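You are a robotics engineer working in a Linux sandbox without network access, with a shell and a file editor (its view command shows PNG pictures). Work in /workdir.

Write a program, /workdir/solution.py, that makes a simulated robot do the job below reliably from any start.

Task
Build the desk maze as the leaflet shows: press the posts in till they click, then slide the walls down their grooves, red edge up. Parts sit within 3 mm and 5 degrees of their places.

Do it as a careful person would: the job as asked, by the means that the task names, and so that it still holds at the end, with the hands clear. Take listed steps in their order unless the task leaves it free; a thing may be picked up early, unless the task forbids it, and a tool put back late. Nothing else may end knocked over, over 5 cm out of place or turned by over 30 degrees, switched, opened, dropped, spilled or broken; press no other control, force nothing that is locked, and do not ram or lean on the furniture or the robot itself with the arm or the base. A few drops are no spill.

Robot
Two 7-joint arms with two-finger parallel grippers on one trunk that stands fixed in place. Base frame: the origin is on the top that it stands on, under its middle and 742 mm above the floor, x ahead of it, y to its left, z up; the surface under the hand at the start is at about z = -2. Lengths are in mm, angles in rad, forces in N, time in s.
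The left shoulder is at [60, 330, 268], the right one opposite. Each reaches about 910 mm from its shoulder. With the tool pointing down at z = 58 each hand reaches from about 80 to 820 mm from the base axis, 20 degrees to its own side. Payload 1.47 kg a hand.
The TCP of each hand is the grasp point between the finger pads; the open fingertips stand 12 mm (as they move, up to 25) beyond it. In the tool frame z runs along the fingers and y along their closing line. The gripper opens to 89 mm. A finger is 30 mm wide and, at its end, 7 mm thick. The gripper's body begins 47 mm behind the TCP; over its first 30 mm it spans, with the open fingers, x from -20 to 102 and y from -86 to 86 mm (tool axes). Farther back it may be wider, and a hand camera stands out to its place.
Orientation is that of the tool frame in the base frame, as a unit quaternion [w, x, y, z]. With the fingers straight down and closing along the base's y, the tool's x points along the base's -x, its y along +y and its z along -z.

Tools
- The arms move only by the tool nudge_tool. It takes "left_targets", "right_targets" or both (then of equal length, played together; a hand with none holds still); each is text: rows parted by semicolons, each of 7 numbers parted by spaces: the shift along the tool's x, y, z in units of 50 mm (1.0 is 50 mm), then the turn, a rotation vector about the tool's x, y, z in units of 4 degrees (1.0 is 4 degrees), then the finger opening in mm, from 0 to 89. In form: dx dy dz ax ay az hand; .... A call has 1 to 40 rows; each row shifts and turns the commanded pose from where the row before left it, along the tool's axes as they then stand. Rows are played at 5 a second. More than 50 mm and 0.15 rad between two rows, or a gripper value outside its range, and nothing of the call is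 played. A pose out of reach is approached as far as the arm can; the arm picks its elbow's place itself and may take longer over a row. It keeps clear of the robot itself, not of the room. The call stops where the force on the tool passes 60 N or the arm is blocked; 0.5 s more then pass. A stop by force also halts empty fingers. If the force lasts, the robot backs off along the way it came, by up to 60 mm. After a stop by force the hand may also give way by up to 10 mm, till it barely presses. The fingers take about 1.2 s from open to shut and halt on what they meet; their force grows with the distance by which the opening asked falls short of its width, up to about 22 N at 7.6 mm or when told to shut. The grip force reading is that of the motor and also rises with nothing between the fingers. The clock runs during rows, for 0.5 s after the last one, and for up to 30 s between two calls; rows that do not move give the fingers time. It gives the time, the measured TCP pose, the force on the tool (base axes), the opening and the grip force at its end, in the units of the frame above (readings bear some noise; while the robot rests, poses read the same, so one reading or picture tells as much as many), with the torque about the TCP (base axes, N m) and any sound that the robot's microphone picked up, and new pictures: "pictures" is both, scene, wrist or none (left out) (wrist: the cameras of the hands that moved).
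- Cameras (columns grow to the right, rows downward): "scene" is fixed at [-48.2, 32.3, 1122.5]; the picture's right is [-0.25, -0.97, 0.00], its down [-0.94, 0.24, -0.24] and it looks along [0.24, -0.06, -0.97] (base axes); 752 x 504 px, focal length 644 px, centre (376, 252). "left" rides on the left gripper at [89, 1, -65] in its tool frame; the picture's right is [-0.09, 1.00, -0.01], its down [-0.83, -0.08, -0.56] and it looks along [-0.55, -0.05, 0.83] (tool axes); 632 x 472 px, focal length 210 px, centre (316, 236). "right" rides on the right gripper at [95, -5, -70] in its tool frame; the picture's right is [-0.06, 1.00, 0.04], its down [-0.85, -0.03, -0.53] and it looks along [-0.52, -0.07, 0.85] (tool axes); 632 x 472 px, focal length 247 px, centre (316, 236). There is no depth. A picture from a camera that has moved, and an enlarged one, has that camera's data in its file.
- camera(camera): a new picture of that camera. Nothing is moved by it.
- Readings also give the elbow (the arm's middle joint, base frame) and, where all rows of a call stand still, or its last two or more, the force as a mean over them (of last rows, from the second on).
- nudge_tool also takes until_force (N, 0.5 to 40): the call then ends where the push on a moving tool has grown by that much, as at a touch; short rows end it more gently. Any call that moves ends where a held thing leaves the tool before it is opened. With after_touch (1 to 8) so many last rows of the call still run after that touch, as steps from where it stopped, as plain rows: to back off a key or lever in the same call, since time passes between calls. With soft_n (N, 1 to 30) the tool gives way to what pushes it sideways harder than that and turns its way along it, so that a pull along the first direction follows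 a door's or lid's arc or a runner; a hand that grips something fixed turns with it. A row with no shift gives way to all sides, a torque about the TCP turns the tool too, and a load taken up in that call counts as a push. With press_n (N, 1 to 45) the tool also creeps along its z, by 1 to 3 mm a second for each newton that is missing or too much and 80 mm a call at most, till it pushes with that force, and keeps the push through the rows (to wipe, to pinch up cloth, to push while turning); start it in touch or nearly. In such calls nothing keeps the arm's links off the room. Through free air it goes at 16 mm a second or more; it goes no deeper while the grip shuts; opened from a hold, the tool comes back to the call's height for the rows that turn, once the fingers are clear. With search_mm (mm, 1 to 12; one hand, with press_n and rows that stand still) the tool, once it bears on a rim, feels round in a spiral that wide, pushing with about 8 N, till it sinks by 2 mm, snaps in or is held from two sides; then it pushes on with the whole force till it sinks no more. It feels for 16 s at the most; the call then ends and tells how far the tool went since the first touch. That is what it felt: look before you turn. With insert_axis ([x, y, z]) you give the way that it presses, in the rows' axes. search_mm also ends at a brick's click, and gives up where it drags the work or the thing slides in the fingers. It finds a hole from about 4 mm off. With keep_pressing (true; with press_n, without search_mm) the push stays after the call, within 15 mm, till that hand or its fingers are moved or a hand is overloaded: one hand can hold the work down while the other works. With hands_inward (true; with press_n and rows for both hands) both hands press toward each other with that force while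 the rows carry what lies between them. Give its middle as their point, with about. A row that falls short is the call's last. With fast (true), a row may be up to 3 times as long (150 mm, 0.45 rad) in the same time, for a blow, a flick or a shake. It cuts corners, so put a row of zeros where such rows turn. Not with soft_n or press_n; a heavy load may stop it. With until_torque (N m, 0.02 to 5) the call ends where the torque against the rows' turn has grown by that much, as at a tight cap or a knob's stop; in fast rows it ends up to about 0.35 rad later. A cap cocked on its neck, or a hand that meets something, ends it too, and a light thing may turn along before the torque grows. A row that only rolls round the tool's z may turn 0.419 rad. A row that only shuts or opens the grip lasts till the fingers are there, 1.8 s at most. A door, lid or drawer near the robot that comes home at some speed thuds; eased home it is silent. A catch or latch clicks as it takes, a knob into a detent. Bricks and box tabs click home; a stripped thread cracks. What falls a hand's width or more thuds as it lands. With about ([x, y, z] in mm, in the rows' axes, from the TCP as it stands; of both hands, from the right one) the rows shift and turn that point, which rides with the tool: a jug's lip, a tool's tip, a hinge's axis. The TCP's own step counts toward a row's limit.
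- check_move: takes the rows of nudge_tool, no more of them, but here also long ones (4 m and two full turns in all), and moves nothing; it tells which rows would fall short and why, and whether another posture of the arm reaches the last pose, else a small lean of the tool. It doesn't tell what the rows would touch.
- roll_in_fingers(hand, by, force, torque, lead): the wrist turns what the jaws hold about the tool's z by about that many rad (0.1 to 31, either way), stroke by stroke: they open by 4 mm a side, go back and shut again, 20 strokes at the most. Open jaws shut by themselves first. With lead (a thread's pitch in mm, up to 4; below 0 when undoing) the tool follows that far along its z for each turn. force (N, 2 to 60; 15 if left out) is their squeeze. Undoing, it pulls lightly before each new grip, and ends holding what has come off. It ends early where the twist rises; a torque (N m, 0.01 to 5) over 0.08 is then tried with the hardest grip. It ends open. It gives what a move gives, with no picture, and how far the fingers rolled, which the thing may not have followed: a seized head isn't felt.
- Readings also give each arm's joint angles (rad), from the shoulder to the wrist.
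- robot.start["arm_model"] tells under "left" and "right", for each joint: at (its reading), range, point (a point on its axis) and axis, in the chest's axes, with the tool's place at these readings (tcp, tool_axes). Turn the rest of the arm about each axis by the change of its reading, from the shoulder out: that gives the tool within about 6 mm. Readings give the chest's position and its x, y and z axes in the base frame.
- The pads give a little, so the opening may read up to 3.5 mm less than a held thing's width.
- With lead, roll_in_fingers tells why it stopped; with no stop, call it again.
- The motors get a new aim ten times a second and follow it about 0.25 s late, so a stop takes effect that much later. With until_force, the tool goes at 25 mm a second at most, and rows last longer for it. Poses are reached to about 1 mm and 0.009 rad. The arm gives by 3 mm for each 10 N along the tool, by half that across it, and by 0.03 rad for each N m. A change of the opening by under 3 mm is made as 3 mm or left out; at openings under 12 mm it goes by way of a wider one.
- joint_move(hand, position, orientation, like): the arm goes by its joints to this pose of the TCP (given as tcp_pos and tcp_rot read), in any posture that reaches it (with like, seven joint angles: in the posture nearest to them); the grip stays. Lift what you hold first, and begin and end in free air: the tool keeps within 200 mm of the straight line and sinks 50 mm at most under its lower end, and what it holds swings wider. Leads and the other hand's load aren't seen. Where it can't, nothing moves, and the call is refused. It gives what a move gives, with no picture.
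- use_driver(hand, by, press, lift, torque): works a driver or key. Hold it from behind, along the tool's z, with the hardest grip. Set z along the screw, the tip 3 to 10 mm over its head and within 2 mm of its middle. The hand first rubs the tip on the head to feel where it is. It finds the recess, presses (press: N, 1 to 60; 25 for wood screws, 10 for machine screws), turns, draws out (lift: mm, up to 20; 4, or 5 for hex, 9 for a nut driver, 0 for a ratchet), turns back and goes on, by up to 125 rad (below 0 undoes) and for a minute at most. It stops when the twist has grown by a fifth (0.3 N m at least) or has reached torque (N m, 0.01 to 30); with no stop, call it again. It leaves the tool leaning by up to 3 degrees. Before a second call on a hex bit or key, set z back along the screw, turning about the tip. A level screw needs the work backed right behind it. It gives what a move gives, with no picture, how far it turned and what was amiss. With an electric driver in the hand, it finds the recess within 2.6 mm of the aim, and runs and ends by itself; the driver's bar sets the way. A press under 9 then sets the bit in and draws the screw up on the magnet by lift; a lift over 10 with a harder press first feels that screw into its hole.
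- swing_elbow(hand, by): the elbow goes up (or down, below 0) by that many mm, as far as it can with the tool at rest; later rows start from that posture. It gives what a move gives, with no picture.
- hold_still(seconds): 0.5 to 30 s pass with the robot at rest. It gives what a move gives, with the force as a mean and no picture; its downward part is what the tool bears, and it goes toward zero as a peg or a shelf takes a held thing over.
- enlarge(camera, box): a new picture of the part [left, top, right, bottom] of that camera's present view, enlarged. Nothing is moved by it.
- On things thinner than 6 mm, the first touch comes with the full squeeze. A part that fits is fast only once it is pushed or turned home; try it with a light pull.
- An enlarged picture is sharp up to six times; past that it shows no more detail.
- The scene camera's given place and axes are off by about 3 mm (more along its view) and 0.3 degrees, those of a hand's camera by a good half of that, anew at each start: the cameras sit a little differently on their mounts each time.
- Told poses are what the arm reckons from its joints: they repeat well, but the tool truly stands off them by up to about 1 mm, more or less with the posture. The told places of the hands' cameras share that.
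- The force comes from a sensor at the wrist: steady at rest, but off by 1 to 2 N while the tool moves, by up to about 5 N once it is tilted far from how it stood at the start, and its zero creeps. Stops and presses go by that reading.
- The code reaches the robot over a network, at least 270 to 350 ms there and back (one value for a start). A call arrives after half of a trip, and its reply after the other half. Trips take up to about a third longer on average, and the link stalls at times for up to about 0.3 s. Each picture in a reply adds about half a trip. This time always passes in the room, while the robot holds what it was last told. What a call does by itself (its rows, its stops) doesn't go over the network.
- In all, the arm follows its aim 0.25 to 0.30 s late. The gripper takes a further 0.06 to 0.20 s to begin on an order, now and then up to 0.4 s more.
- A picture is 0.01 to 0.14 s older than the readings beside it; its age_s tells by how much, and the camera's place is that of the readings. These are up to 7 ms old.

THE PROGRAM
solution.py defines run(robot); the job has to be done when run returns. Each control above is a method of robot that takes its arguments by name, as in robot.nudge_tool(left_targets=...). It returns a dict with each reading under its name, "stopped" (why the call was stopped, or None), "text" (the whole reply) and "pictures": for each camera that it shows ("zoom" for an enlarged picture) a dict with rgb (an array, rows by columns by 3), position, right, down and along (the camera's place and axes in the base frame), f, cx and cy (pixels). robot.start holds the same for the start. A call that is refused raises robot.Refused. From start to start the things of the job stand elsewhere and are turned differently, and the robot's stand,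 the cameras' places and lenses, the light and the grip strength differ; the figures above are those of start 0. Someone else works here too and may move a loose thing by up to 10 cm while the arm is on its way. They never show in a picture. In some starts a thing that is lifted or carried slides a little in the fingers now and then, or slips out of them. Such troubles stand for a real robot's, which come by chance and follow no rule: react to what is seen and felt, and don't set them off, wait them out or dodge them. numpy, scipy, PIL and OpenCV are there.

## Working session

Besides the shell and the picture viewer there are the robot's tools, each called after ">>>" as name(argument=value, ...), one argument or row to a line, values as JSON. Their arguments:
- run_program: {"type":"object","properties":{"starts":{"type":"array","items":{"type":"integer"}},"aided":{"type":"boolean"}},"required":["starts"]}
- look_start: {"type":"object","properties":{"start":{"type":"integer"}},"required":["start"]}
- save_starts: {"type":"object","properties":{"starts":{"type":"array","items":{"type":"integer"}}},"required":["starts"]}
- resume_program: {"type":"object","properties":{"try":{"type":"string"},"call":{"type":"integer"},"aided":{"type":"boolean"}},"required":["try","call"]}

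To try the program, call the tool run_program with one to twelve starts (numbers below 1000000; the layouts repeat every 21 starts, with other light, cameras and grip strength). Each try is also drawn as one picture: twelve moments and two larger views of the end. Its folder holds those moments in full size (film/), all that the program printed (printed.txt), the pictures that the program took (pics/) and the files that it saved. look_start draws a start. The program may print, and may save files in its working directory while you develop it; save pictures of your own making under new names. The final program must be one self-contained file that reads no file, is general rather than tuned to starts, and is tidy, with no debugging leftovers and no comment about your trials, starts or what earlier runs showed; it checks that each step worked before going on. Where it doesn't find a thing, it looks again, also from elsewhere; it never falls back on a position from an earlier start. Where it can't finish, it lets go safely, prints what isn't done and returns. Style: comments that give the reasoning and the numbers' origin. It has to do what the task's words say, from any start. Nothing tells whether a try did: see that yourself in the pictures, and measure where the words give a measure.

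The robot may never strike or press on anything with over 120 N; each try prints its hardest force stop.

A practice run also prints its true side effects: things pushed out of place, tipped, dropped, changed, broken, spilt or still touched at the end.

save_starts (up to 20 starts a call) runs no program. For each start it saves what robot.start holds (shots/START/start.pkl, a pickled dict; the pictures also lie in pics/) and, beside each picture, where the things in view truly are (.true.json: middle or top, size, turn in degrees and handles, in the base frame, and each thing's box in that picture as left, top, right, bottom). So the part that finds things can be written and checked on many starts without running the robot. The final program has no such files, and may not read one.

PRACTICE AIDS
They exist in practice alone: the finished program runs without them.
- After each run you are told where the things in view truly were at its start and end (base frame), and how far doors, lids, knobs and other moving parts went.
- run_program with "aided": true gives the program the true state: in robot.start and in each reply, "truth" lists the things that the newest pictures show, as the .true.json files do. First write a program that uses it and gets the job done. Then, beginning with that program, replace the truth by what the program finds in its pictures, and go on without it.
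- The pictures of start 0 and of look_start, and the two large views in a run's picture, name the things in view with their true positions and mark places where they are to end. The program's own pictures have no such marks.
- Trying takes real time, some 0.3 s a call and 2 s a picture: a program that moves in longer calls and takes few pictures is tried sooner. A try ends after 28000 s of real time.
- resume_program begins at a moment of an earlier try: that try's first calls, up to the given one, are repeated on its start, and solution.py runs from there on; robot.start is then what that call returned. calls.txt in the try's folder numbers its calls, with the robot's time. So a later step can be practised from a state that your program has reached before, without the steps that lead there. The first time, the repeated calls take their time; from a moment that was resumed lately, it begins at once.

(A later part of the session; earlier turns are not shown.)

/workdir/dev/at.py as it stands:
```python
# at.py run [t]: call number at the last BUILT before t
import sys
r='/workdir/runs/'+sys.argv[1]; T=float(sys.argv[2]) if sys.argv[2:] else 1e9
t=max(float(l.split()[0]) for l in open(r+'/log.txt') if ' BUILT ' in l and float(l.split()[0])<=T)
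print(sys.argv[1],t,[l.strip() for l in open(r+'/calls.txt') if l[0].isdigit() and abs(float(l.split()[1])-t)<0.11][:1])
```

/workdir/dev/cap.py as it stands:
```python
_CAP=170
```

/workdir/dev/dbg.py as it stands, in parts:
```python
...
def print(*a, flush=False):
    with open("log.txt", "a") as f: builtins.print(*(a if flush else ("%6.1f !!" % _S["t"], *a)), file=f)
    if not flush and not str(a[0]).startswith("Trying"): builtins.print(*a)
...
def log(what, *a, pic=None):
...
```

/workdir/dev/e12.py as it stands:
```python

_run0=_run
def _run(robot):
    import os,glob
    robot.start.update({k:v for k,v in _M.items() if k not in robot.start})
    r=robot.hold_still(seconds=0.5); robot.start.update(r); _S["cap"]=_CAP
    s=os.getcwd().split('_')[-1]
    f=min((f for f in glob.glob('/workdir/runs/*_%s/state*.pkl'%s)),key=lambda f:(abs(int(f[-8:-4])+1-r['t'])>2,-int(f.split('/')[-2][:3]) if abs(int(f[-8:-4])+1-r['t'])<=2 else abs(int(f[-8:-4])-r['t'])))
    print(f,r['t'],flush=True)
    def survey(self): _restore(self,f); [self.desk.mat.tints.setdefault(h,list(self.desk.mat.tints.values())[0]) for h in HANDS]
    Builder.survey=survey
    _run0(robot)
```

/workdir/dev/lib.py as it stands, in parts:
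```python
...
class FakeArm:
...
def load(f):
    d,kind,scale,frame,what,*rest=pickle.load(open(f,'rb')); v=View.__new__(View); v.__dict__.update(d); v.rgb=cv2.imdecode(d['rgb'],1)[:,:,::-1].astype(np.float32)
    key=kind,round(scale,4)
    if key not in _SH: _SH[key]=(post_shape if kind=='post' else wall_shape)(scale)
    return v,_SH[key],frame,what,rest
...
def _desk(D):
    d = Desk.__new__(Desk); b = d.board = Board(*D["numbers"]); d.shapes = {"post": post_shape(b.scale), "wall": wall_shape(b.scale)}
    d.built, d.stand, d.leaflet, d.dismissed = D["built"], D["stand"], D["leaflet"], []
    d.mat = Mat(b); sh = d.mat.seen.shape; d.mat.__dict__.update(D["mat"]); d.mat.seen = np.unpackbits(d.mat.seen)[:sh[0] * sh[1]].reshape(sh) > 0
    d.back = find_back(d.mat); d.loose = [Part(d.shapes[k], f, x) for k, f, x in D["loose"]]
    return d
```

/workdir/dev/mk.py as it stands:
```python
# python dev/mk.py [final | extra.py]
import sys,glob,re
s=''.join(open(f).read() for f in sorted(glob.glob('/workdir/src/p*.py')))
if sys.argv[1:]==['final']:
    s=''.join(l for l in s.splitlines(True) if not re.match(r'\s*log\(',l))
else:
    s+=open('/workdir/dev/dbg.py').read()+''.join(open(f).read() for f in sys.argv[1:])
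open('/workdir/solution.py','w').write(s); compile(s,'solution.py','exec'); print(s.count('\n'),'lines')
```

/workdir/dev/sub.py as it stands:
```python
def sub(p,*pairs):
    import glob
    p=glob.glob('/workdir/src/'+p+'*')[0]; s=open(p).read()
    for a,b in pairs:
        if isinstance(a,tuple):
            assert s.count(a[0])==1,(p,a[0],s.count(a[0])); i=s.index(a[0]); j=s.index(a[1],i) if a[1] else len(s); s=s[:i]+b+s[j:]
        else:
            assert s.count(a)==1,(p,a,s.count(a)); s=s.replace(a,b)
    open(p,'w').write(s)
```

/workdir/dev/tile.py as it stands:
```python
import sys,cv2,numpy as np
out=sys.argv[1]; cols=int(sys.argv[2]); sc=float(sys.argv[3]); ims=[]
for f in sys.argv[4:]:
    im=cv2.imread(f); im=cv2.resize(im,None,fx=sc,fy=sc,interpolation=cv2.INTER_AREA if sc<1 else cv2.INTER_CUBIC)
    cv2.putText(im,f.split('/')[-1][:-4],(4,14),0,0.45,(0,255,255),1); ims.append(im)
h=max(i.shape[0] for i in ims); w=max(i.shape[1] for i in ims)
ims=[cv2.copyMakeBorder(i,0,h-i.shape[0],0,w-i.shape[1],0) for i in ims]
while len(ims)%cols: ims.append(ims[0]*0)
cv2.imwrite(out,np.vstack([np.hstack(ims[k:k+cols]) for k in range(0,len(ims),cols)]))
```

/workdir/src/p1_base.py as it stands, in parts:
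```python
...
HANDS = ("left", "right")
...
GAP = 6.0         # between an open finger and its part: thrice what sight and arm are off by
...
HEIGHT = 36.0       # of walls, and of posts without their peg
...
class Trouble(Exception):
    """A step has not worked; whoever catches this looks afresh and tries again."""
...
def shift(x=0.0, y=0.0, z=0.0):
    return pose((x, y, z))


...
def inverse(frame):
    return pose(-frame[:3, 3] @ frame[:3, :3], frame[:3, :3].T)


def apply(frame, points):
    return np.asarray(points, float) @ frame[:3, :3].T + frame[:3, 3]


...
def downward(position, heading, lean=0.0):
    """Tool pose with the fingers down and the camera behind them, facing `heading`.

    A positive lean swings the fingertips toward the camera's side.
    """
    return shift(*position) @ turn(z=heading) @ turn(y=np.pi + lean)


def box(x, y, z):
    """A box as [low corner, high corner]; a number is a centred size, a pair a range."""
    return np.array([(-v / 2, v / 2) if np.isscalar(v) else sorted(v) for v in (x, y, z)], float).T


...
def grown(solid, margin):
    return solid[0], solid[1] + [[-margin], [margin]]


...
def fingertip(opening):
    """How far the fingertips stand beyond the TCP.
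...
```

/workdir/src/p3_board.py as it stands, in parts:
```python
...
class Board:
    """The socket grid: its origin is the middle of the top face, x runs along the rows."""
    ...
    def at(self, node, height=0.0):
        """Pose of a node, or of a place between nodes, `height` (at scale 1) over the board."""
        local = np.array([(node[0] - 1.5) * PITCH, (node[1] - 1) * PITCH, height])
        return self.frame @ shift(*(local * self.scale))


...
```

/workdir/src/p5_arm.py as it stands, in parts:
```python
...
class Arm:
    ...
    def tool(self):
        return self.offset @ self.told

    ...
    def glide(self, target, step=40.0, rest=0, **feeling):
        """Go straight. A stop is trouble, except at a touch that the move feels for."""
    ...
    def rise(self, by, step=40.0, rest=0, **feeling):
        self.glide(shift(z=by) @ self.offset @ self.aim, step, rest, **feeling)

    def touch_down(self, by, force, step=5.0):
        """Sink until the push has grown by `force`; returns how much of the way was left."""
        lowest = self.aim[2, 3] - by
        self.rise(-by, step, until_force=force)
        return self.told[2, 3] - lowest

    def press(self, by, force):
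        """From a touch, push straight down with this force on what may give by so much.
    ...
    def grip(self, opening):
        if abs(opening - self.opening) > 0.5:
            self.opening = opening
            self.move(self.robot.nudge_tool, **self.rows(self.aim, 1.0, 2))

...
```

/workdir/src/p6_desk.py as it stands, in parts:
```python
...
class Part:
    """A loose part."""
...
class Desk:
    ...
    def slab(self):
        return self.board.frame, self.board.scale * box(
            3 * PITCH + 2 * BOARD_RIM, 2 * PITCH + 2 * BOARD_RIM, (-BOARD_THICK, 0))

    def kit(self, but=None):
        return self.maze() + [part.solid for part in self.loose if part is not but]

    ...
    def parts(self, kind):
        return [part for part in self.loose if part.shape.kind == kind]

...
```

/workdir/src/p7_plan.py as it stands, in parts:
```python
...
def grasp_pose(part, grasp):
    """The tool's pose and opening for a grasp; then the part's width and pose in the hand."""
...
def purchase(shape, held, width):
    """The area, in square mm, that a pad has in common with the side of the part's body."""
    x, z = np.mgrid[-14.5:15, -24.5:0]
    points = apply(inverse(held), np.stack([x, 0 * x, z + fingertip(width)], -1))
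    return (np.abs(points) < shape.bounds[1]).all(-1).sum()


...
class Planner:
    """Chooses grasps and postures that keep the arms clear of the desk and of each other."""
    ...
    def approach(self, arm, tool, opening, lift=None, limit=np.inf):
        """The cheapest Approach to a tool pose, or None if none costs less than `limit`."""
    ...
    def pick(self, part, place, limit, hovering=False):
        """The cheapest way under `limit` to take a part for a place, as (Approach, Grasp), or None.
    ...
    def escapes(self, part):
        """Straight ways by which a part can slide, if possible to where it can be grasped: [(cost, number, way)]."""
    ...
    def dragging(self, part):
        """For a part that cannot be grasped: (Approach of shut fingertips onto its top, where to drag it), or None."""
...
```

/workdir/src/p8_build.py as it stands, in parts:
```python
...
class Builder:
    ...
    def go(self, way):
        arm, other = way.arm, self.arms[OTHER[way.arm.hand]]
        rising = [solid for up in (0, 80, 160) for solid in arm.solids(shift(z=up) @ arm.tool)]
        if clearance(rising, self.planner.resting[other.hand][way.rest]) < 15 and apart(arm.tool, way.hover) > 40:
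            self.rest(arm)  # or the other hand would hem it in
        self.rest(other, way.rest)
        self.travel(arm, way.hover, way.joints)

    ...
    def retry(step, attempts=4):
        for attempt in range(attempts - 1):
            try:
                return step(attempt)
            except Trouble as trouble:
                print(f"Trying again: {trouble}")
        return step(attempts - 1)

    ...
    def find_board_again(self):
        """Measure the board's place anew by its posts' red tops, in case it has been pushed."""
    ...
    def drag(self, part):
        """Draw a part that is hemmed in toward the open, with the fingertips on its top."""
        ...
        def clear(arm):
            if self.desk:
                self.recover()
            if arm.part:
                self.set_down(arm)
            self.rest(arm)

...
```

View /workdir/runs/046_start222/film.png

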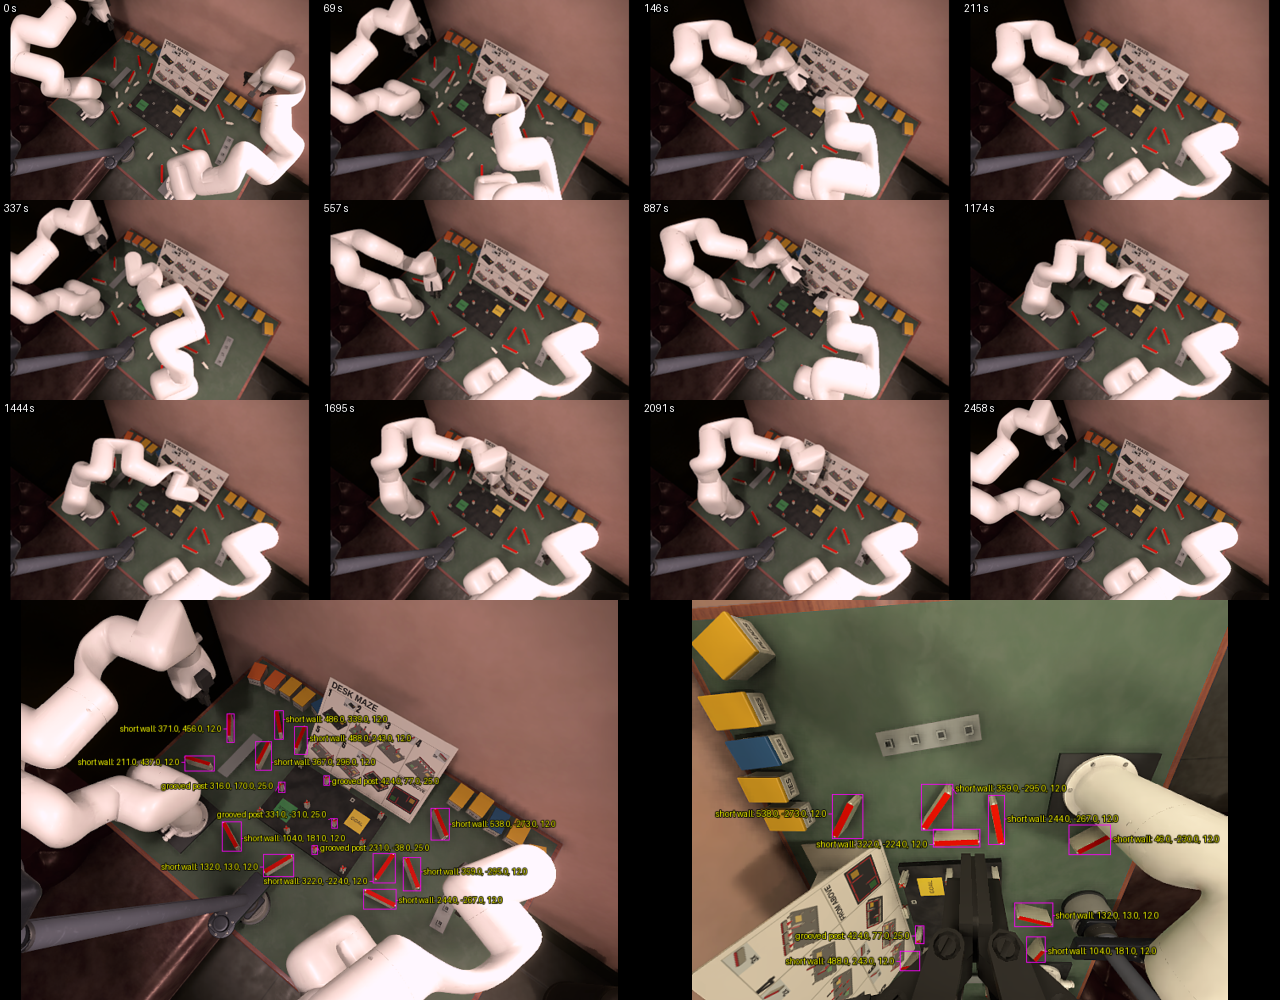

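```bash
cd /workdir/dev; awk '$1>=578 && $1<=760' ../runs/046_start222/log.txt | grep -v "inspect\|settled\|lowered\|pressed\|socket\|felt" | cut -c1-125 | head -22; echo ....;  awk '$1>=918' ../runs/046_start222/log.txt | grep "drag\|examine\|!!" | sed 's/Trying again//' | awk '{ if ($2=="examine") print $1,"ex",$4,$5,$6,$10,$11,$12,$13,$14; else print }' | cut -c1-80 | head -60
```

```text
 583.4   .. [338.5, -123.8, 91.0] stopped in row 3 (right hand): the held thing left the tool; the commanded pose is now the 
 583.4 !! Trying again: stopped in row 3 (right hand): the held thing left the tool; the commanded pose is now the measured o
 585.0 !! A post has slipped out of the right hand.
 592.4 search post [338.4 -124.2 -6.52] 3 3 ([406.0 -117.4],[379.7 -120.3],[136.7 -270.7],[353.8 95.9],[254.9 104.5]) d025
 592.4 examine post [400.1 -110.7 4.40] [-5.93 6.77 -5.83] [-0.27 0.96 -0.10] 0.27 d026
 592.4 examine post [394.5 -116.6 23.4] [14.7 3.73 13.1] [-0.94 0.03 -0.34] 0.23 d027
 592.4 examine post [349.4 66.7 22.3] [-4.38 -29.2 12.0] [-0.71 0.67 -0.21] 0.27 d028
 625.4 search post [338.4 -124.2 -6.52] 3 3 ([141.0 -268.3]) d029
 625.4 fetch post [232.4 -387.6 -0.24] right 4.60 (False,1,0.26,0.00,-15,6.00) 0 [-1.56 -1.23 0.80 2.93 0.85 1.63 -2.81] 
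 647.1 examine post [232.8 -382.0 4.01] [0.40 1.63 4.25] [-0.99 0.01 -0.17] 0.84 d030
 647.1 take right 4.58 (False,1,0.26,0.00,-15,6.00) 0 
 675.3 gripped 0.03 11.20 12.56 [0.20 -0.00 0.12] 
 680.0   .. [390.1, -103.0, 158.6] stopped (right hand): the held thing left the tool; the commanded pose is now the measured
 680.0 !! Trying again: stopped (right hand): the held thing left the tool; the commanded pose is now the measured one
 681.7 !! A post has slipped out of the right hand.
 692.4 search post [393.1 -106.3 -6.52] 3 2 ([448.0 29.1],[422.5 -72.5],[361.6 -35.6],[456.7 36.8],[285.8 114.4]) d031
 692.4 examine post [455.8 33.4 -0.22] [7.79 4.30 -10.4] [-1.00 0.00 -0.00] 0.75 d032
 692.4 examine post [405.6 -89.7 24.2] [-16.9 -17.2 14.0] [-0.28 0.93 0.22] 0.38 d033
 692.4 examine post [366.4 -49.4 16.5] [4.76 -13.8 6.27] [-1.00 -0.00 0.00] 0.12 d034
 711.8 search post [393.1 -106.3 -6.52] 3 3 ([423.0 -72.0],[437.9 -38.6],[446.6 -70.2]) d035
 711.8 examine post [413.0 -85.0 16.5] [-9.95 -12.9 6.28] [-1.00 -0.00 0.00] 0.10 d036
 711.8 examine post [429.8 -22.7 -0.24] [-8.09 15.9 -10.5] [-1.00 0.00 0.00] 0.18 d037
....
926.6 ex [455.8 33.2 -0.20] [-1.00 -0.00 0.00] 0.80 d049
 926.6 !! : a post lies where no hand gets at it
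937.7 ex [455.9 33.8 -0.22] [-1.00 -0.00 0.00] 0.88 d050
 937.7 !! : a post lies where no hand gets at it
951.0 ex [455.4 33.4 -0.19] [-1.00 -0.00 0.00] 0.69 d051
 951.0 !! : a post lies where no hand gets at it
973.1 ex [455.8 33.6 -0.21] [-1.00 0.00 0.00] 0.84 d052
 973.1 !! : a post lies where no hand gets at it
984.2 ex [455.7 33.7 -0.22] [-1.00 0.00 0.00] 0.88 d053
 984.2 !! : a post lies where no hand gets at it
996.1 ex [455.8 33.5 -0.19] [-1.00 0.00 0.00] 0.73 d054
 996.1 !! : a post lies where no hand gets at it
1010.8 ex [455.9 33.5 -0.23] [-1.00 0.00 0.00] 0.84 d055
1010.8 !! : a post lies where no hand gets at it
1024.1 ex [455.9 33.5 -0.18] [-1.00 0.00 0.00] 0.85 d056
1024.1 !! : a post lies where no hand gets at it
1039.0 ex [456.3 33.3 0.23] [-0.99 0.12 0.02] 0.79 d057
1039.0 drag [456.3 33.3 0.23] [-1.16 15.0 0.00] left 
1070.1 dragged [-1.23 13.3 0.40] [0.10 -1.10 3.40] 
1084.3 ex [455.4 44.4 -0.23] [-1.00 -0.00 0.00] 0.80 d058
1084.3 drag [455.4 44.4 -0.23] [1.16 -15.0 0.00] left 
1107.4 dragged [1.67 -15.0 1.11] [-0.60 1.30 4.00] 
1117.0 ex [456.8 34.0 -0.20] [-1.00 -0.00 0.00] 0.75 d059
1117.0 drag [456.8 34.0 -0.20] [5.00 -14.1 0.00] left 
1135.3 dragged [5.70 -14.4 0.97] [-0.50 1.20 4.40] 
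1150.8 ex [461.5 23.6 -0.23] [-1.00 -0.00 0.00] 0.89 d060
1150.8 drag [461.5 23.6 -0.23] [-5.00 14.1 0.00] left 
1173.9 dragged [-4.31 12.5 0.91] [-0.60 -1.00 2.80] 
1184.5 ex [459.1 35.1 1.49] [-1.00 -0.00 0.05] 0.86 d061
1184.5 drag [459.1 35.1 1.49] [-2.75 -14.7 0.00] left 
1211.3 dragged [-2.18 -14.7 -0.82] [-0.10 1.00 3.50] 
1221.0 ex [457.6 22.1 -0.19] [-1.00 0.00 0.00] 0.74 d062
1221.0 drag [457.6 22.1 -0.19] [2.75 14.7 0.00] left 
1238.8 dragged [2.49 12.6 0.97] [-0.80 -1.60 4.30] 
1253.6 ex [460.4 32.6 -0.23] [-1.00 0.00 0.00] 0.86 d063
1253.6 drag [460.4 32.6 -0.23] [-5.00 14.1 0.00] left 
1275.8 dragged [-5.02 12.7 1.10] [-0.50 -1.40 3.70] 
1285.2 ex [456.9 43.7 -0.18] [-1.00 0.00 0.00] 0.79 d064
1285.2 drag [456.9 43.7 -0.18] [1.16 -15.0 0.00] left 
1302.8 dragged [2.14 -14.5 0.96] [-0.20 1.10 4.60] 
1318.7 ex [459.0 32.6 -0.20] [-1.00 -0.00 -0.00] 0.84 d065
1318.7 drag [459.0 32.6 -0.20] [-1.16 15.0 0.00] left 
1343.1 dragged [-0.48 13.4 0.87] [-1.00 -1.40 3.50] 
1356.5 ex [459.1 43.5 0.54] [-1.00 0.02 0.01] 0.88 d066
1356.5 drag [459.1 43.5 0.54] [-2.75 -14.7 0.00] left 
1386.1 dragged [-1.44 -13.8 0.24] [-0.20 0.90 4.30] 
1395.5 ex [457.4 33.6 -0.19] [-1.00 0.00 0.00] 0.77 d067
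1395.5 drag [457.4 33.6 -0.19] [5.00 -14.1 0.00] left 
1413.1 dragged [5.28 -14.5 0.77] [-1.10 1.10 4.40] 
1428.1 ex [461.9 22.7 -0.23] [-1.00 0.00 0.00] 0.85 d068
1428.1 drag [461.9 22.7 -0.23] [-2.75 -14.7 0.00] left 
1451.1 dragged [-2.34 -14.0 0.71] [-0.60 0.70 3.90] 
1461.2 ex [461.1 11.2 -0.17] [-1.00 0.00 0.00] 0.81 d069
1461.2 drag [461.1 11.2 -0.17] [1.16 -15.0 0.00] left 
1479.4 dragged [1.63 -15.5 0.95] [-0.70 1.10 4.00] 
1493.6 ex [462.2 1.44 -0.16] [-1.00 -0.00 0.00] 0.86 d070
1493.6 drag [462.2 1.44 -0.16] [-1.16 15.0 0.00] left 
1513.9 dragged [-1.25 13.3 0.74] [-0.90 -1.50 3.60] 
1527.6 ex [461.4 12.6 -0.23] [-1.00 -0.00 0.00] 0.83 d071
1527.6 drag [461.4 12.6 -0.23] [1.16 -15.0 0.00] left 
```

```bash
cd /workdir/dev; python tile.py ../view/a.png 3 0.62 ../runs/046_start222/d0{31,49,52}.jpg; cat > t42.py <<'E'
from lib import *
from lib import _desk
d=_desk(pickle.load(open(sorted(glob.glob('/workdir/runs/046_start222/state*'))[-1],'rb')))
st=pickle.load(open('/workdir/shots/0/start.pkl','rb')); pl=Planner({h:FakeArm(st,h) for h in HANDS}); pl.desk=d
v,sh,fr,_,_=load('/workdir/runs/046_start222/d050.pkl'); d.loose=d.parts('wall'); p=Part(d.shapes['post'],fr); d.loose.append(p)
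B=inverse(d.board.frame); print('post in board',(B@fr)[:3,3],(B@fr)[:3,2],'slab',d.slab()[1].ravel()); print('leaflet',(B@d.leaflet[0])[:3],d.leaflet[1].ravel())
if __name__=='__main__':
    for c,n,w in pl.escapes(p)[:8]: print(round(c,1),n,w)
    print([ (n,max(np.linalg.norm(w) for c,m,w in pl.escapes(p) if m==n).round()) for n in (0,12)])
E
python t42.py; grep -n "def find_leaflet" -A32 ../src/p3*.py
```

```text
post in board [ -4.6  128.88 -10.45] [ 1. -0.  0.] slab [-170.57 -120.34  -16.74  170.57  120.34    0.  ]
leaflet [[  1.    -0.     0.01  -1.22]
 [  0.01   0.5   -0.87 144.15]
 [  0.     0.87   0.5  -16.74]] [-168.    0.  -60.  238.  325.    0.]
12.8 0 [  20.95 -269.19    0.  ]
13.5 0 [  19.79 -254.23    0.  ]
13.8 0 [  22.12 -284.14    0.  ]
14.0 0 [  23.28 -299.1     0.  ]
15.0 0 [  18.63 -239.28    0.  ]
15.0 0 [  24.45 -314.05    0.  ]
16.0 0 [  25.61 -329.      0.  ]
17.0 0 [  26.78 -343.96    0.  ]
[(0, np.float64(405.0)), (12, np.float64(165.0))]
158:def find_leaflet(mat, views):
159-    """The sheet behind the board as (pose, box), from the mat that it covers.
160-
161-    The origin is on the sheet's foot line; y runs up the sheet and z out of its face.
162-    """
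163-    sharpness, line = mat.front(np.arange(-170, 171, 4))
164-    if sharpness < 0.9:
165-        raise Trouble("the leaflet is not to be seen")
166-    sheet, ends = line @ turn(x=LEAFLET_SLOPE), []
167-    for side in (-1, 1):
168-        end = -side * (30 + mat.border(line @ turn(z=side * np.pi / 2), -side * np.r_[-70:-4:2], -330, -90)[1])
169-        # What stands close beside the sheet hides mat too. Its true side is a step in colour all the way up.
170-        strip, steps = sheet @ shift(end, 110), np.zeros(113)
171-        for view in views:
172-            if view.shows(apply(strip, corners(box(80, 120, 0)))).all() and apply(inverse(strip), view.eye)[2] > 100:
173-                logs = cv2.blur(np.log(view.flattened(strip, (60, 100), 1.0)[0] + 8), (7, 1))
174-                steps += np.median(np.abs(logs[:, 8:] - logs[:, :-8]).sum(2), 0)
175-        ends.append(end + (steps.argmax() - 56 if steps.any() else 30 * side))
176-    return sheet, box(ends, (0, LEAFLET_HEIGHT), (-60, 0))
177-
178-
179-def find_back(mat):
180-    """Solids for the row of small boxes at the back of the table, and for the room's wall behind it."""
181-    edge = mat.front(np.r_[-540:540:8], np.pi)[1] @ turn(z=np.pi)  # the mat's near edge, some 670 mm before them
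182-    line = edge @ shift(y=mat.border(edge, np.r_[-540:-270:4, 270:540:4], 610, 720)[1])
183-    return [(line, box(3000, (0, 100), (0, 60))), (line, box(3000, (90, 500), (0, 1500)))]
184-
185-
186-def read_plan(view, sheet):
187-    """The edges of the grid that carry a wall in the leaflet's view "from above"."""
188-    page = copy.copy(view)
189-    page.frame = inverse(sheet) @ view.frame
190-    plan = find_board(page, 0.0, 0.15, 0.5)
```

View /workdir/view/a.png

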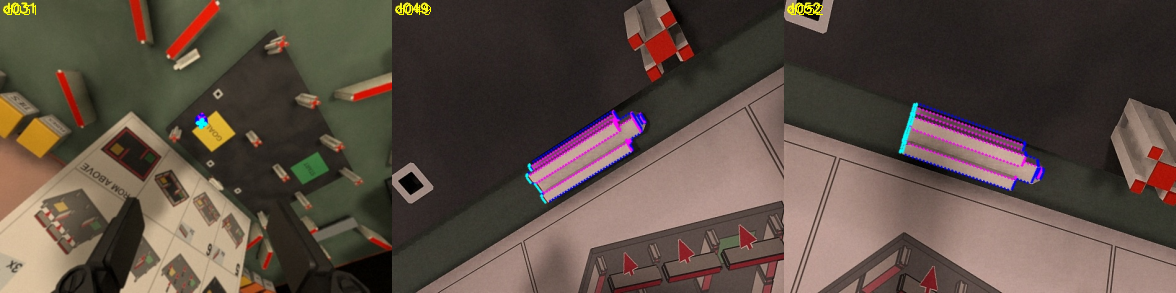

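```bash
cd /workdir/dev; cat > t43.py <<'E'
from t42 import *
import lib
for m in (6,3,1,0):
    d.things=lambda but=None,m=m: [(d.mat.plane, box(3000, 3000, (-500, 0))), d.slab(), grown(d.leaflet, m), *d.back, *d.kit(but)]
    r=pl.pick(p,(2,2),40); print(m,'pick', r and (round(r[0].cost,1),r[0].arm.hand,np.round(r[1],2),purchase(p.shape,grasp_pose(p,r[1])[3],grasp_pose(p,r[1])[2])))
    p.failures.clear(); r=pl.dragging(p); print('  drag',r and (r[0].arm.hand,round(r[0].cost,1),r[0].tool[:3,2],r[1])); p.failures.clear()
# gutters of all layouts
G={}
for f in sorted(glob.glob('/workdir/runs/0[34][1678]_start*')):
    S=sorted(glob.glob(f+'/state*'))
    if not S: continue
    D=pickle.load(open(S[0],'rb')); b=Board(*D['numbers']); L=inverse(b.frame)@D['leaflet'][0]
    G.setdefault(int(f.split('start')[1])%21,[]).append(round(L[1,3]-b.scale*115))
print(sorted(G.items()))
E
python t43.py
```

```text
post in board [ -4.6  128.88 -10.45] [ 1. -0.  0.] slab [-170.57 -120.34  -16.74  170.57  120.34    0.  ]
leaflet [[  1.    -0.     0.01  -1.22]
 [  0.01   0.5   -0.87 144.15]
 [  0.     0.87   0.5  -16.74]] [-168.    0.  -60.  238.  325.    0.]
6 pick None
  drag None
3 pick None
  drag ('left', np.float64(1.2), array([ 0.13,  0.27, -0.96]), array([-1.16, 14.95,  0.  ]))
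1 pick None
  drag ('left', np.float64(2.1), array([ 0.13,  0.27, -0.96]), array([  5.  , -14.14,   0.  ]))
0 pick None
  drag ('left', np.float64(1.2), array([ 0.13,  0.27, -0.96]), array([  5.  , -14.14,   0.  ]))
[(0, [40]), (1, [61]), (2, [47]), (3, [82, 82]), (4, [50, 50, 50, 50]), (5, [67]), (6, [78, 78, 78]), (7, [53, 53, 53]), (8, [64, 64, 64]), (9, [59, 59, 61]), (10, [61]), (11, [69, 70, 70]), (12, [22, 24, 24]), (13, [58, 59]), (14, [55, 55, 55]), (15, [70, 70]), (16, [57, 57, 57]), (17, [71, 71, 71, 71]), (18, [60, 60, 62, 62]), (19, [60, 59, 59, 59, 62]), (20, [61, 59])]
```

```bash
cd /workdir/dev; awk '$1>=595 && $1<=1110' ../runs/046_start230/log.txt | grep -v "settled\|lowered\|pressed\|socket\|felt\|search\|sits" | sed 's/Trying again//' | awk '{ if ($2=="examine") {if ($13>0.57) print $1,"ex",$4,$5,$6,$12,$13,$14} else print }' | cut -c1-100 | head -64
```

```text
 602.5 BUILT post (3,1) 
 602.5 fetch post [489.5 -126.0 -0.25] right 2.98 (False,0,0.00,0.00,-12,3.00) 0 [0.45 0.10 -0.00 2.
611.7 ex [492.2 -127.4 -0.21] 0.00] 0.82 d034
 611.7 take right 3.19 (False,0,0.00,0.00,-12,6.00) 0 
 623.9 !! : the fingers came down on something
 626.2 fetch post [460.2 184.2 -0.25] left 7.71 (False,0,0.14,0.00,-8,6.00) 0 [0.30 0.02 -0.00 2.30 
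641.2 ex [467.0 186.3 -0.20] 0.00] 0.78 d035
 641.2 take left 1.66 (False,0,0.00,0.00,-12,6.00) 0 
 655.3 gripped -0.27 11.60 11.73 [-0.11 0.01 -0.19] 
 663.5 inspect post [0.12 0.42 -0.20] [0.00 -0.15 -0.03] 0.77 d036
 674.0 !! : the hands have touched
 682.2 inspect post [0.21 -0.20 -0.03] [-0.00 -0.06 -0.04] 0.78 d037
 692.9 taken 11.90 [0.06 0.53 -1.42] [-0.07 0.22 -0.24] 
 702.5 inspect post [1.19 -0.10 1.16] [0.04 -0.05 -0.04] 0.74 d038
 702.5 unseen (1,2) d039
 702.5 !! : the place (1, 2) of the board is not to be seen
 718.4 board again [334.4 40.7 9.53 -1.43 0.98] 
 727.0 inspect post [-0.24 0.08 -0.06] [0.02 0.01 -0.02] 0.76 d040
 727.0 unseen (1,2) d041
 727.0 !! : the place (1, 2) of the board is not to be seen
 735.8 board again [334.3 41.1 9.53 -1.43 0.98] 
 742.3 inspect post [0.03 -0.02 0.16] [0.02 -0.04 -0.02] 0.75 d042
 742.3 unseen (1,2) d043
 742.3 !! : the place (1, 2) of the board is not to be seen
 754.5 board again [334.1 40.9 9.53 -1.43 0.98] 
 754.5 set down [357.8 -288.7 48.5] 
 771.9 fetch post [357.9 -268.9 18.1] right 1.01 (False,1,0.00,0.00,0,6.00) 0 [0.20 -0.44 0.00 2.75 
775.8 ex [356.7 -277.5 -0.24] -0.00] 0.82 d044
 775.8 fetch post [356.7 -277.5 -0.24] right 2.20 (False,0,0.00,0.00,-15,6.00) 0 [0.22 -0.44 0.00 2.
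780.9 ex [357.1 -277.4 -0.20] 0.00] 0.85 d045
 780.9 take right 1.00 (False,0,0.00,0.00,-15,6.00) 0 
 792.4 !! : the fingers came down on something
 794.9 fetch post [344.9 -322.8 -0.25] right 0.69 (False,0,0.00,0.00,-19,6.00) 0 [0.00 -0.44 -0.00 2
 799.8 !! : there is no post where one was seen
 810.2 fetch post [408.8 -275.6 -0.25] right 0.71 (False,0,0.00,0.00,-15,6.00) 0 [0.12 -0.28 -0.00 2
 815.5 !! : there is no post where one was seen
 826.5 fetch post [475.7 -476.3 -0.25] right 0.88 (False,0,0.00,0.00,-15,6.00) 0 [-0.37 0.04 0.00 2.
 846.8 !! : there is no post where one was seen
 855.6 fetch post [356.7 -275.6 -0.25] right 2.67 (False,1,0.00,0.00,-19,6.00) 0 [0.12 -0.46 0.00 2.
865.5 ex [357.0 -277.3 -0.21] 0.00] 0.81 d053
 865.5 take right 2.97 (False,0,0.00,0.00,-19,6.00) 0 
 878.2 !! : the fingers came down on something
 880.5 fetch post [492.2 -127.4 -0.21] left 4.36 (False,0,0.14,0.00,-15,6.00) 0 [0.79 0.67 0.00 1.35
 892.8 !! : there is no post where one was seen
 912.1 fetch post [321.3 -220.3 -0.25] right 0.57 (False,0,0.00,0.00,-15,6.00) 0 [0.35 -0.50 -0.00 2
 933.0 !! : there is no post where one was seen
 943.8 fetch post [529.3 -237.0 -0.25] right 0.96 (False,0,0.00,0.00,-15,6.00) 0 [0.17 0.17 0.00 2.1
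 951.2 !! : there is no post where one was seen
959.8 ex [423.2 -43.2 11.9] -0.54] 0.62 d064
 959.8 fetch post [423.2 -43.2 11.9] right 1.22 (False,0,0.00,0.00,-19,6.00) 0 [0.67 0.15 0.00 2.15 
1001.9 !! : there is no post where one was seen
1009.6 fetch post [356.6 -276.0 -0.25] right 4.40 (False,1,0.00,0.00,-15,3.00) 0 [0.13 -0.47 0.00 2.
1038.7 ex [357.1 -277.2 -0.24] 0.00] 0.82 d070
1038.7 take right 5.00 (False,0,0.00,0.00,-15,3.00) 0 
1052.6 !! : the fingers came down on something
1054.9 fetch post [142.3 -267.0 -0.25] right 17.21 (False,0,0.75,-0.21,0,6.00) 0 [0.90 -0.60 0.47 2.
1073.6   .. [139.6, -250.5, 133.5]  heard=thud F=[0.2, 0.3, 0.3] w=49.9
1073.6 !! : there is no post where one was seen
1086.7 fetch post [522.1 -455.8 -0.25] right 6.14 (True,0,0.00,0.00,-11,6.00) 0 [-0.29 0.17 0.00 2.1
1097.5 !! : there is no post where one was seen
1108.6 fetch post [395.8 -301.6 -0.25] right 1.71 (False,0,0.00,0.00,-15,3.00) 0 [0.06 -0.35 -0.00 2
```

```bash
cd /workdir/dev; python tile.py ../view/a.png 3 0.62 ../runs/046_start230/d0{34,39,41,45,53,70}.jpg; awk '$1>=1108 && $1<=1400' ../runs/046_start230/log.txt | grep "take\|gripped\|BUILT\|unseen\|socket" | cut -c1-90 | head -12; grep -n "def find_mark" -A32 ../src/p3*.py
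```

```text
1115.0 take right 0.72 (False,1,0.00,0.00,-15,6.00) 0 
1129.1 gripped 0.45 11.60 11.73 [-0.13 -0.10 0.63] 
1149.5 taken 11.60 [-0.49 -0.41 0.50] [-0.04 -0.19 -0.00] 
1165.9 socket (1,2) left [-0.04 -0.37 0.00] 
1182.0 BUILT post (1,2) 
1320.6 take left 6.30 (False,0,-0.14,0.00,-19,6.00) 0 
1341.5 gripped 0.58 11.60 11.73 [-0.45 0.72 1.06] 
1360.3 taken 11.60 [0.02 -0.05 0.41] [-0.21 -0.11 0.05] 
1374.5 socket (2,2) right [-0.32 0.33 0.00] 
1390.6 BUILT post (2,2) 
41:def find_mark(view, board, node, filled, reach=7.0):
42-    """Centre of a socket's white rim or, if filled, of its post's red top; None if unseen."""
43-    plane = board.at(node, HEIGHT - CAP / 2 if filled else 0.0)
44-    step = 0.2 * board.scale
45-    size = 32 if filled else 45  # in steps; a post's pattern ends short of the walls beside it
46-    image, to_base = view.flattened(plane, size * step + reach, step)
47-    x, y = np.abs(np.mgrid[-size:size + 1, -size:size + 1]) * 0.2
48-    outer, inner = np.maximum(x, y), np.minimum(x, y)
49-    if filled:  # the core and the four ribs make five red squares
50-        pattern = (outer <= CORE / 2) | ((inner >= CORE / 2) & (outer <= WIDTH / 2))
51-        image = np.clip(redness(image), 0.15, 0.6)
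52-    else:
53-        pattern = (outer <= WIDTH / 2) - 1.6 * (outer <= CORE / 2 + 0.3)  # the hole is darker still than the board
54-        image = np.log(image.mean(2) + 8)
55-    blur = max(0.7 / view.pixels_per_mm(plane[:3, 3]) / step, 1.0)
56-    pattern = cv2.GaussianBlur(pattern.astype(np.float32), (0, 0), blur)
57-    if not filled:  # less what varies slowly, such as the hand's shadow
58-        image, pattern = (layer - cv2.GaussianBlur(layer, (0, 0), 12) for layer in (image, pattern))
59-    cell, score = peak(cv2.matchTemplate(image, pattern, cv2.TM_CCOEFF_NORMED))
60-    place = to_base(cell + size)
61-    whole = view.shows(place + corners(box(WIDTH + 3, WIDTH + 3, 0)) @ plane[:3, :3].T).all()
62-    return place if score > 0.72 and whole else None
63-
64-
65-def calibrate(views, board, touched):
66-    """Fit the board, the cameras' mounting errors and the arms' offsets to the sockets.
67-
68-    Each hand's views face opposite ways, so a level error of its camera's mount shows
69-    as a disagreement between them; the arm's travel between them gives the scale, and
70-    `touched`, the board's height as felt by each hand, the camera's height. What the
71-    two arms still disagree by is split between them. Returns the board and, for each
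72-    hand, (offset, mount).
73-    """
```

View /workdir/view/a.png

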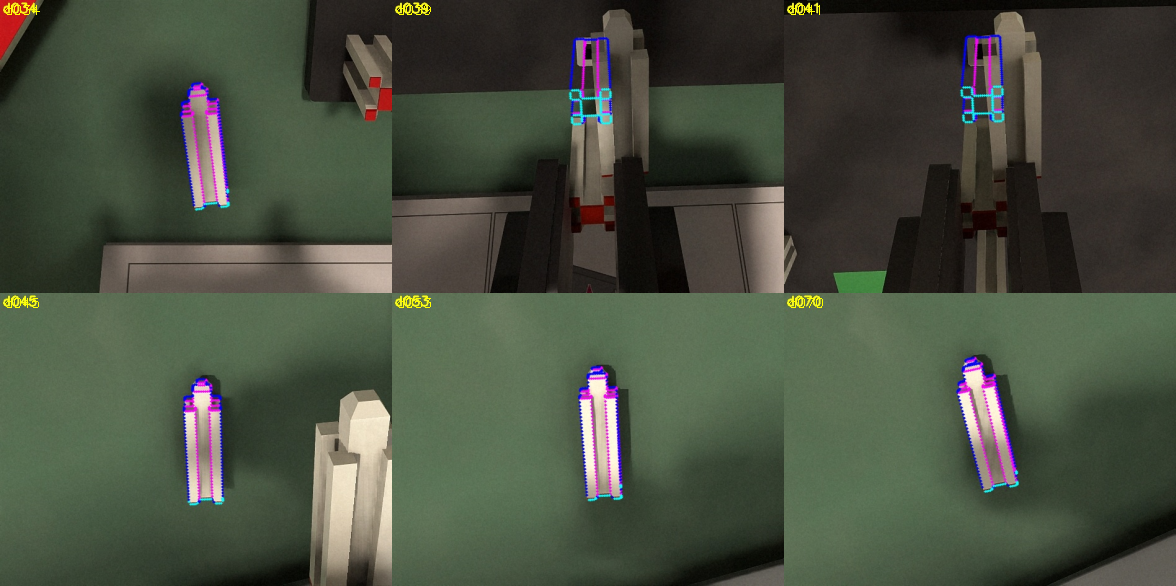

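```bash
cd /workdir/dev; for r in 041_start225 041_start229 046_start235; do grep -B2 "came down" ../runs/$r/log.txt | grep -v "^--\|came down" | awk -v r=$r '{ if ($2=="examine") print r,$1,"ex",$4,$5,$6,$12,$13,$14; else print }' | cut -c1-100; done; python tile.py ../view/a.png 5 0.4 $(for r in 041_start225 041_start229 046_start235; do grep -B2 "came down" ../runs/$r/log.txt | grep examine | awk -v r=$r '{print "../runs/" r "/" $NF ".jpg"}'; done)
```

```text
041_start225 748.0 ex [352.8 -215.3 2.27] -0.01] 0.84 d052
 748.0 take right 2.20 (False,0,0.00,0.00,-19,6.00) 0 
041_start225 776.1 ex [350.9 -215.4 0.76] -0.00] 0.85 d053
 776.1 take left 7.32 (False,1,0.00,0.00,-19,6.00) 0 
041_start229 998.5 ex [376.1 469.9 1.17] -0.11] 0.84 d077
 998.5 take left 2.19 (False,1,0.00,0.00,-15,6.00) 0 
041_start229 1026.9 ex [377.9 470.0 1.63] -0.08] 0.69 d078
1026.9 take left 7.22 (False,0,0.00,0.00,-19,6.00) 0 
046_start235 831.7 ex [140.1 -413.9 6.74] -0.00] 0.73 d034
 831.7 take right 10.22 (False,1,0.61,0.00,-8,3.00) 0 
```

View /workdir/view/a.png

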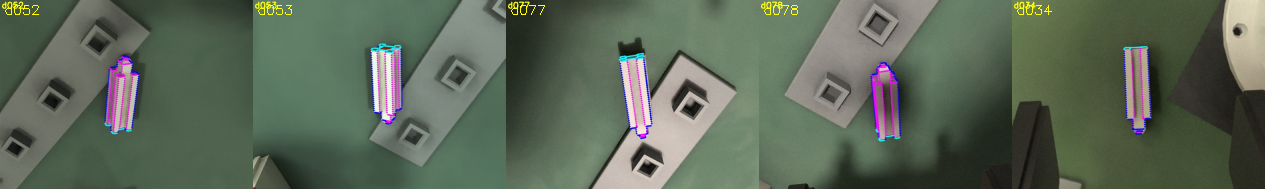

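```bash
cd /workdir/dev; sed -n '/def drag(self/,/way, by = dragging/p' ../src/p8*.py; cat > ed.py <<'E'
from sub import sub
sub('p6',('''    def follow(self, off):
''','''    def cramped(self, part):
        """For a part between the board and the leaflet: by how much that gap is too narrow for a finger's 30 mm."""
        frame, (_, (end, back, _)) = self.slab()
        (x, y, _), foot = apply(inverse(frame), [part.frame[:3, 3], self.leaflet[0][:3, 3]])
        return 30 + 3 * GAP - (foot[1] - back) if abs(x) < end and y > back else 0

    def follow(self, off):
'''))
sub('p8',('force=4.0, step=2.0 if grasp.lean else 5.0)','force=4.0, step=2.0)'),
('''then feeling the way down; leaning fingers would land harder.''','''then slowly: a finger that lands hard on a post wedges in its groove.'''),
('''    def fetch(self, kind, place):
''','''    def pull_board(self, by):
        """Draw the board a little away from the leaflet, with shut fingertips pressed on its front middle cell."""
        board = self.desk.board
        tools = [downward(board.at((1.5, 0.5))[:3, 3], board.yaw + k * np.pi / 2) @ shift(z=-fingertip(0))
                 for k in range(4)]
        ways = [self.planner.approach(arm, tool, 0) for arm in self.arms.values() for tool in tools]
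        way = min(filter(None, ways), key=lambda way: way.cost, default=None)
        if way is None:
            raise Trouble("no hand gets at the board")
        arm = way.arm
        arm.grip(0)
        self.go(way)
        arm.glide(shift(z=HEIGHT + 10) @ way.tool, step=20)
        if arm.touch_down(HEIGHT + 15, force=3.0, step=2.0) < 8:
            arm.press(0, 25.0)
            arm.glide(shift(*-by * board.frame[:3, 1]) @ arm.offset @ arm.aim, step=2.0, until_force=30.0)
        log("pulled", by, (arm.tool - way.tool)[:3, 3], arm.force)
        arm.rise(way.hover[2, 3] - arm.tool[2, 3], step=10)
        self.find_board_again()

    def fetch(self, kind, place):
'''),
('''        if choice is None:
            return self.drag(parts[0])
''','''        if choice is None:
            lacking = desk.cramped(parts[0])
            return self.pull_board(min(lacking, 30)) if lacking > 8 else self.drag(parts[0])
'''))
E
python ed.py; echo "_CAP=330" > cap.py; python mk.py model.py cap.py e12.py; python at.py 046_start222
```

```text
    def drag(self, part):
        """Draw a part that is hemmed in toward the open, with the fingertips on its top."""
        dragging = self.planner.dragging(part)
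        if dragging is None:
            self.desk.loose.sort(key=lambda other: other is part)  # the others go first
            raise Trouble(f"a {part.shape.kind} lies where no hand gets at it")
        way, by = dragging
2275 lines
046_start222 918.8 ['378 918.8 s nudge_tool']
```

>>> resume_program(
  try="046_start222",
  call=378,
)

```text
start 222: the program ran to its end; ended at 1269 s after 113 calls; force stops 0; side effects: none; picture: runs/047_start222/film.png
truly, at the start (base frame, mm): short wall middle [486.0, 339.0, 12.0], turned 51.0 degrees; short wall middle [244.0, -267.0, 12.0], turned -77.0 degrees; short wall middle [211.0, 437.0, 12.0], turned 112.0 degrees; short wall middle [132.0, 13.0, 12.0], turned 162.0 degrees; short wall middle [104.0, 181.0, 12.0], turned 72.0 degrees; short wall middle [538.0, -273.0, 12.0], turned -124.0 degrees; short wall middle [371.0, 456.0, 12.0], turned 44.0 degrees; short wall middle [322.0, -224.0, 12.0], turned 4.0 degrees; short wall middle [367.0, 296.0, 12.0], turned 19.0 degrees; short wall middle [46.0, -230.0, 12.0], turned 39.0 degrees; short wall middle [488.0, 243.0, 12.0], turned -158.0 degrees; short wall middle [359.0, -295.0, 12.0], turned -123.0 degrees; grooved post middle [218.0, 288.0, -1.0], turned -139.0 degrees; grooved post middle [285.0, 265.0, -1.0], turned -170.0 degrees; grooved post middle [356.0, 248.0, -1.0], turned 166.0 degrees; grooved post middle [183.0, 223.0, -1.0], turned 173.0 degrees
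truly, at the end (base frame, mm): short wall middle [486.0, 339.0, 12.0], turned 51.0 degrees; short wall middle [244.0, -267.0, 12.0], turned -77.0 degrees; short wall middle [211.0, 437.0, 12.0], turned 112.0 degrees; short wall middle [132.0, 13.0, 12.0], turned 162.0 degrees; short wall middle [104.0, 181.0, 12.0], turned 72.0 degrees; short wall middle [538.0, -273.0, 12.0], turned -124.0 degrees; short wall middle [371.0, 456.0, 12.0], turned 44.0 degrees; short wall middle [322.0, -224.0, 12.0], turned 3.0 degrees; short wall middle [367.0, 296.0, 12.0], turned 19.0 degrees; short wall middle [46.0, -230.0, 12.0], turned 39.0 degrees; short wall middle [488.0, 243.0, 12.0], turned -158.0 degrees; short wall middle [359.0, -295.0, 12.0], turned -123.0 degrees; grooved post middle [424.0, 77.0, 25.0], turned 94.0 degrees; grooved post middle [231.0, -38.0, 25.0], turned -176.0 degrees; grooved post middle [316.0, 170.0, 25.0], turned -176.0 degrees; grooved post middle [331.0, -31.0, 25.0], turned -176.0 degrees
Not finished: time cap.
Posts missing: [(2, 2)]
Walls missing: [((1, 0), (1, 1)), ((2, 1), (2, 2)), ((0, 2), (1, 2)), ((1, 2), (2, 2)), ((2, 2), (3, 2)), ((0, 0), (0, 1)), ((3, 0), (3, 1)), ((0, 1), (0, 2)), ((3, 1), (3, 2)), ((0, 0), (1, 0)), ((1, 0), (2, 0)), ((2, 0), (3, 0))]
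time cap
```

```bash
cd /workdir; grep -v "settled\|lowered\|felt\|inspect" runs/047_start222/log.txt | cut -c1-130 | head -30
```

```text
/workdir/runs/046_start222/state0918.pkl 920.1
 930.7 examine post [455.9 33.7 -0.22] [0.16 0.30 -0.00] [-1.00 0.00 0.00] 0.86 d001
 952.7 pulled 24.20 [-20.2 -4.17 -0.19] [4.90 1.30 14.5] 
 960.4 board again [327.7 19.2 10.2 -1.49 1.05] 
 968.5 examine post [455.9 33.5 -0.22] [-0.01 -0.16 0.00] [-1.00 -0.00 0.00] 0.85 d002
 992.6 pulled 24.07 [-20.5 -4.33 -0.09] [5.00 1.30 14.6] 
1001.7 board again [328.1 19.5 10.2 -1.49 1.05] 
1009.7 examine post [455.7 33.2 -0.20] [-0.18 -0.27 0.02] [-1.00 -0.00 0.00] 0.78 d003
1035.0 pulled 24.54 [-20.5 -4.24 -0.29] [4.90 -0.20 14.3] 
1045.8 board again [327.7 19.3 10.2 -1.49 1.05] 
1051.9 examine post [455.6 33.5 -0.19] [-0.18 0.23 0.01] [-1.00 -0.00 0.00] 0.66 d004
1078.9 pulled 24.11 [-20.5 -4.09 -0.19] [4.50 0.70 14.0] 
1091.4 board again [327.7 19.0 10.2 -1.49 1.05] 
1097.5 examine post [455.5 33.5 -0.23] [-0.07 0.06 -0.04] [-1.00 0.00 0.00] 0.88 d005
1119.2 pulled 24.04 [-19.0 -3.87 -0.19] [4.80 0.90 14.6] 
1127.0 board again [327.7 19.4 10.2 -1.49 1.05] 
1135.3 examine post [456.0 33.5 -0.23] [0.49 0.03 0.00] [-1.00 0.00 0.00] 0.84 d006
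1158.7 pulled 24.13 [-20.7 -4.76 -0.19] [4.50 0.30 13.8] 
1167.5 board again [328.0 19.8 10.2 -1.49 1.05] 
1175.8 examine post [455.6 33.4 -0.20] [-0.38 -0.15 0.03] [-1.00 0.00 0.00] 0.82 d007
1200.5 pulled 24.42 [-20.1 -4.17 -0.09] [5.20 0.30 13.9] 
1211.0 board again [328.0 19.3 10.2 -1.49 1.05] 
1217.0 examine post [455.7 33.4 -0.19] [0.05 0.01 0.01] [-1.00 -0.00 0.00] 0.76 d008
1236.7 pulled 24.40 [-20.8 -3.98 -0.09] [4.60 0.40 12.2] 
1248.8 board again [327.6 19.3 10.2 -1.49 1.05] 
1254.8 examine post [457.2 33.6 1.75] [1.52 0.23 1.94] [-0.33 0.94 0.02] 0.75 d009
1266.7 CRASH nce(kind, place)
    ~~~~~~~~~~~~^^^^^^^^^^^^^
  File "solution.py", line 2086, in advance
    self.fetch(kind, place)
```

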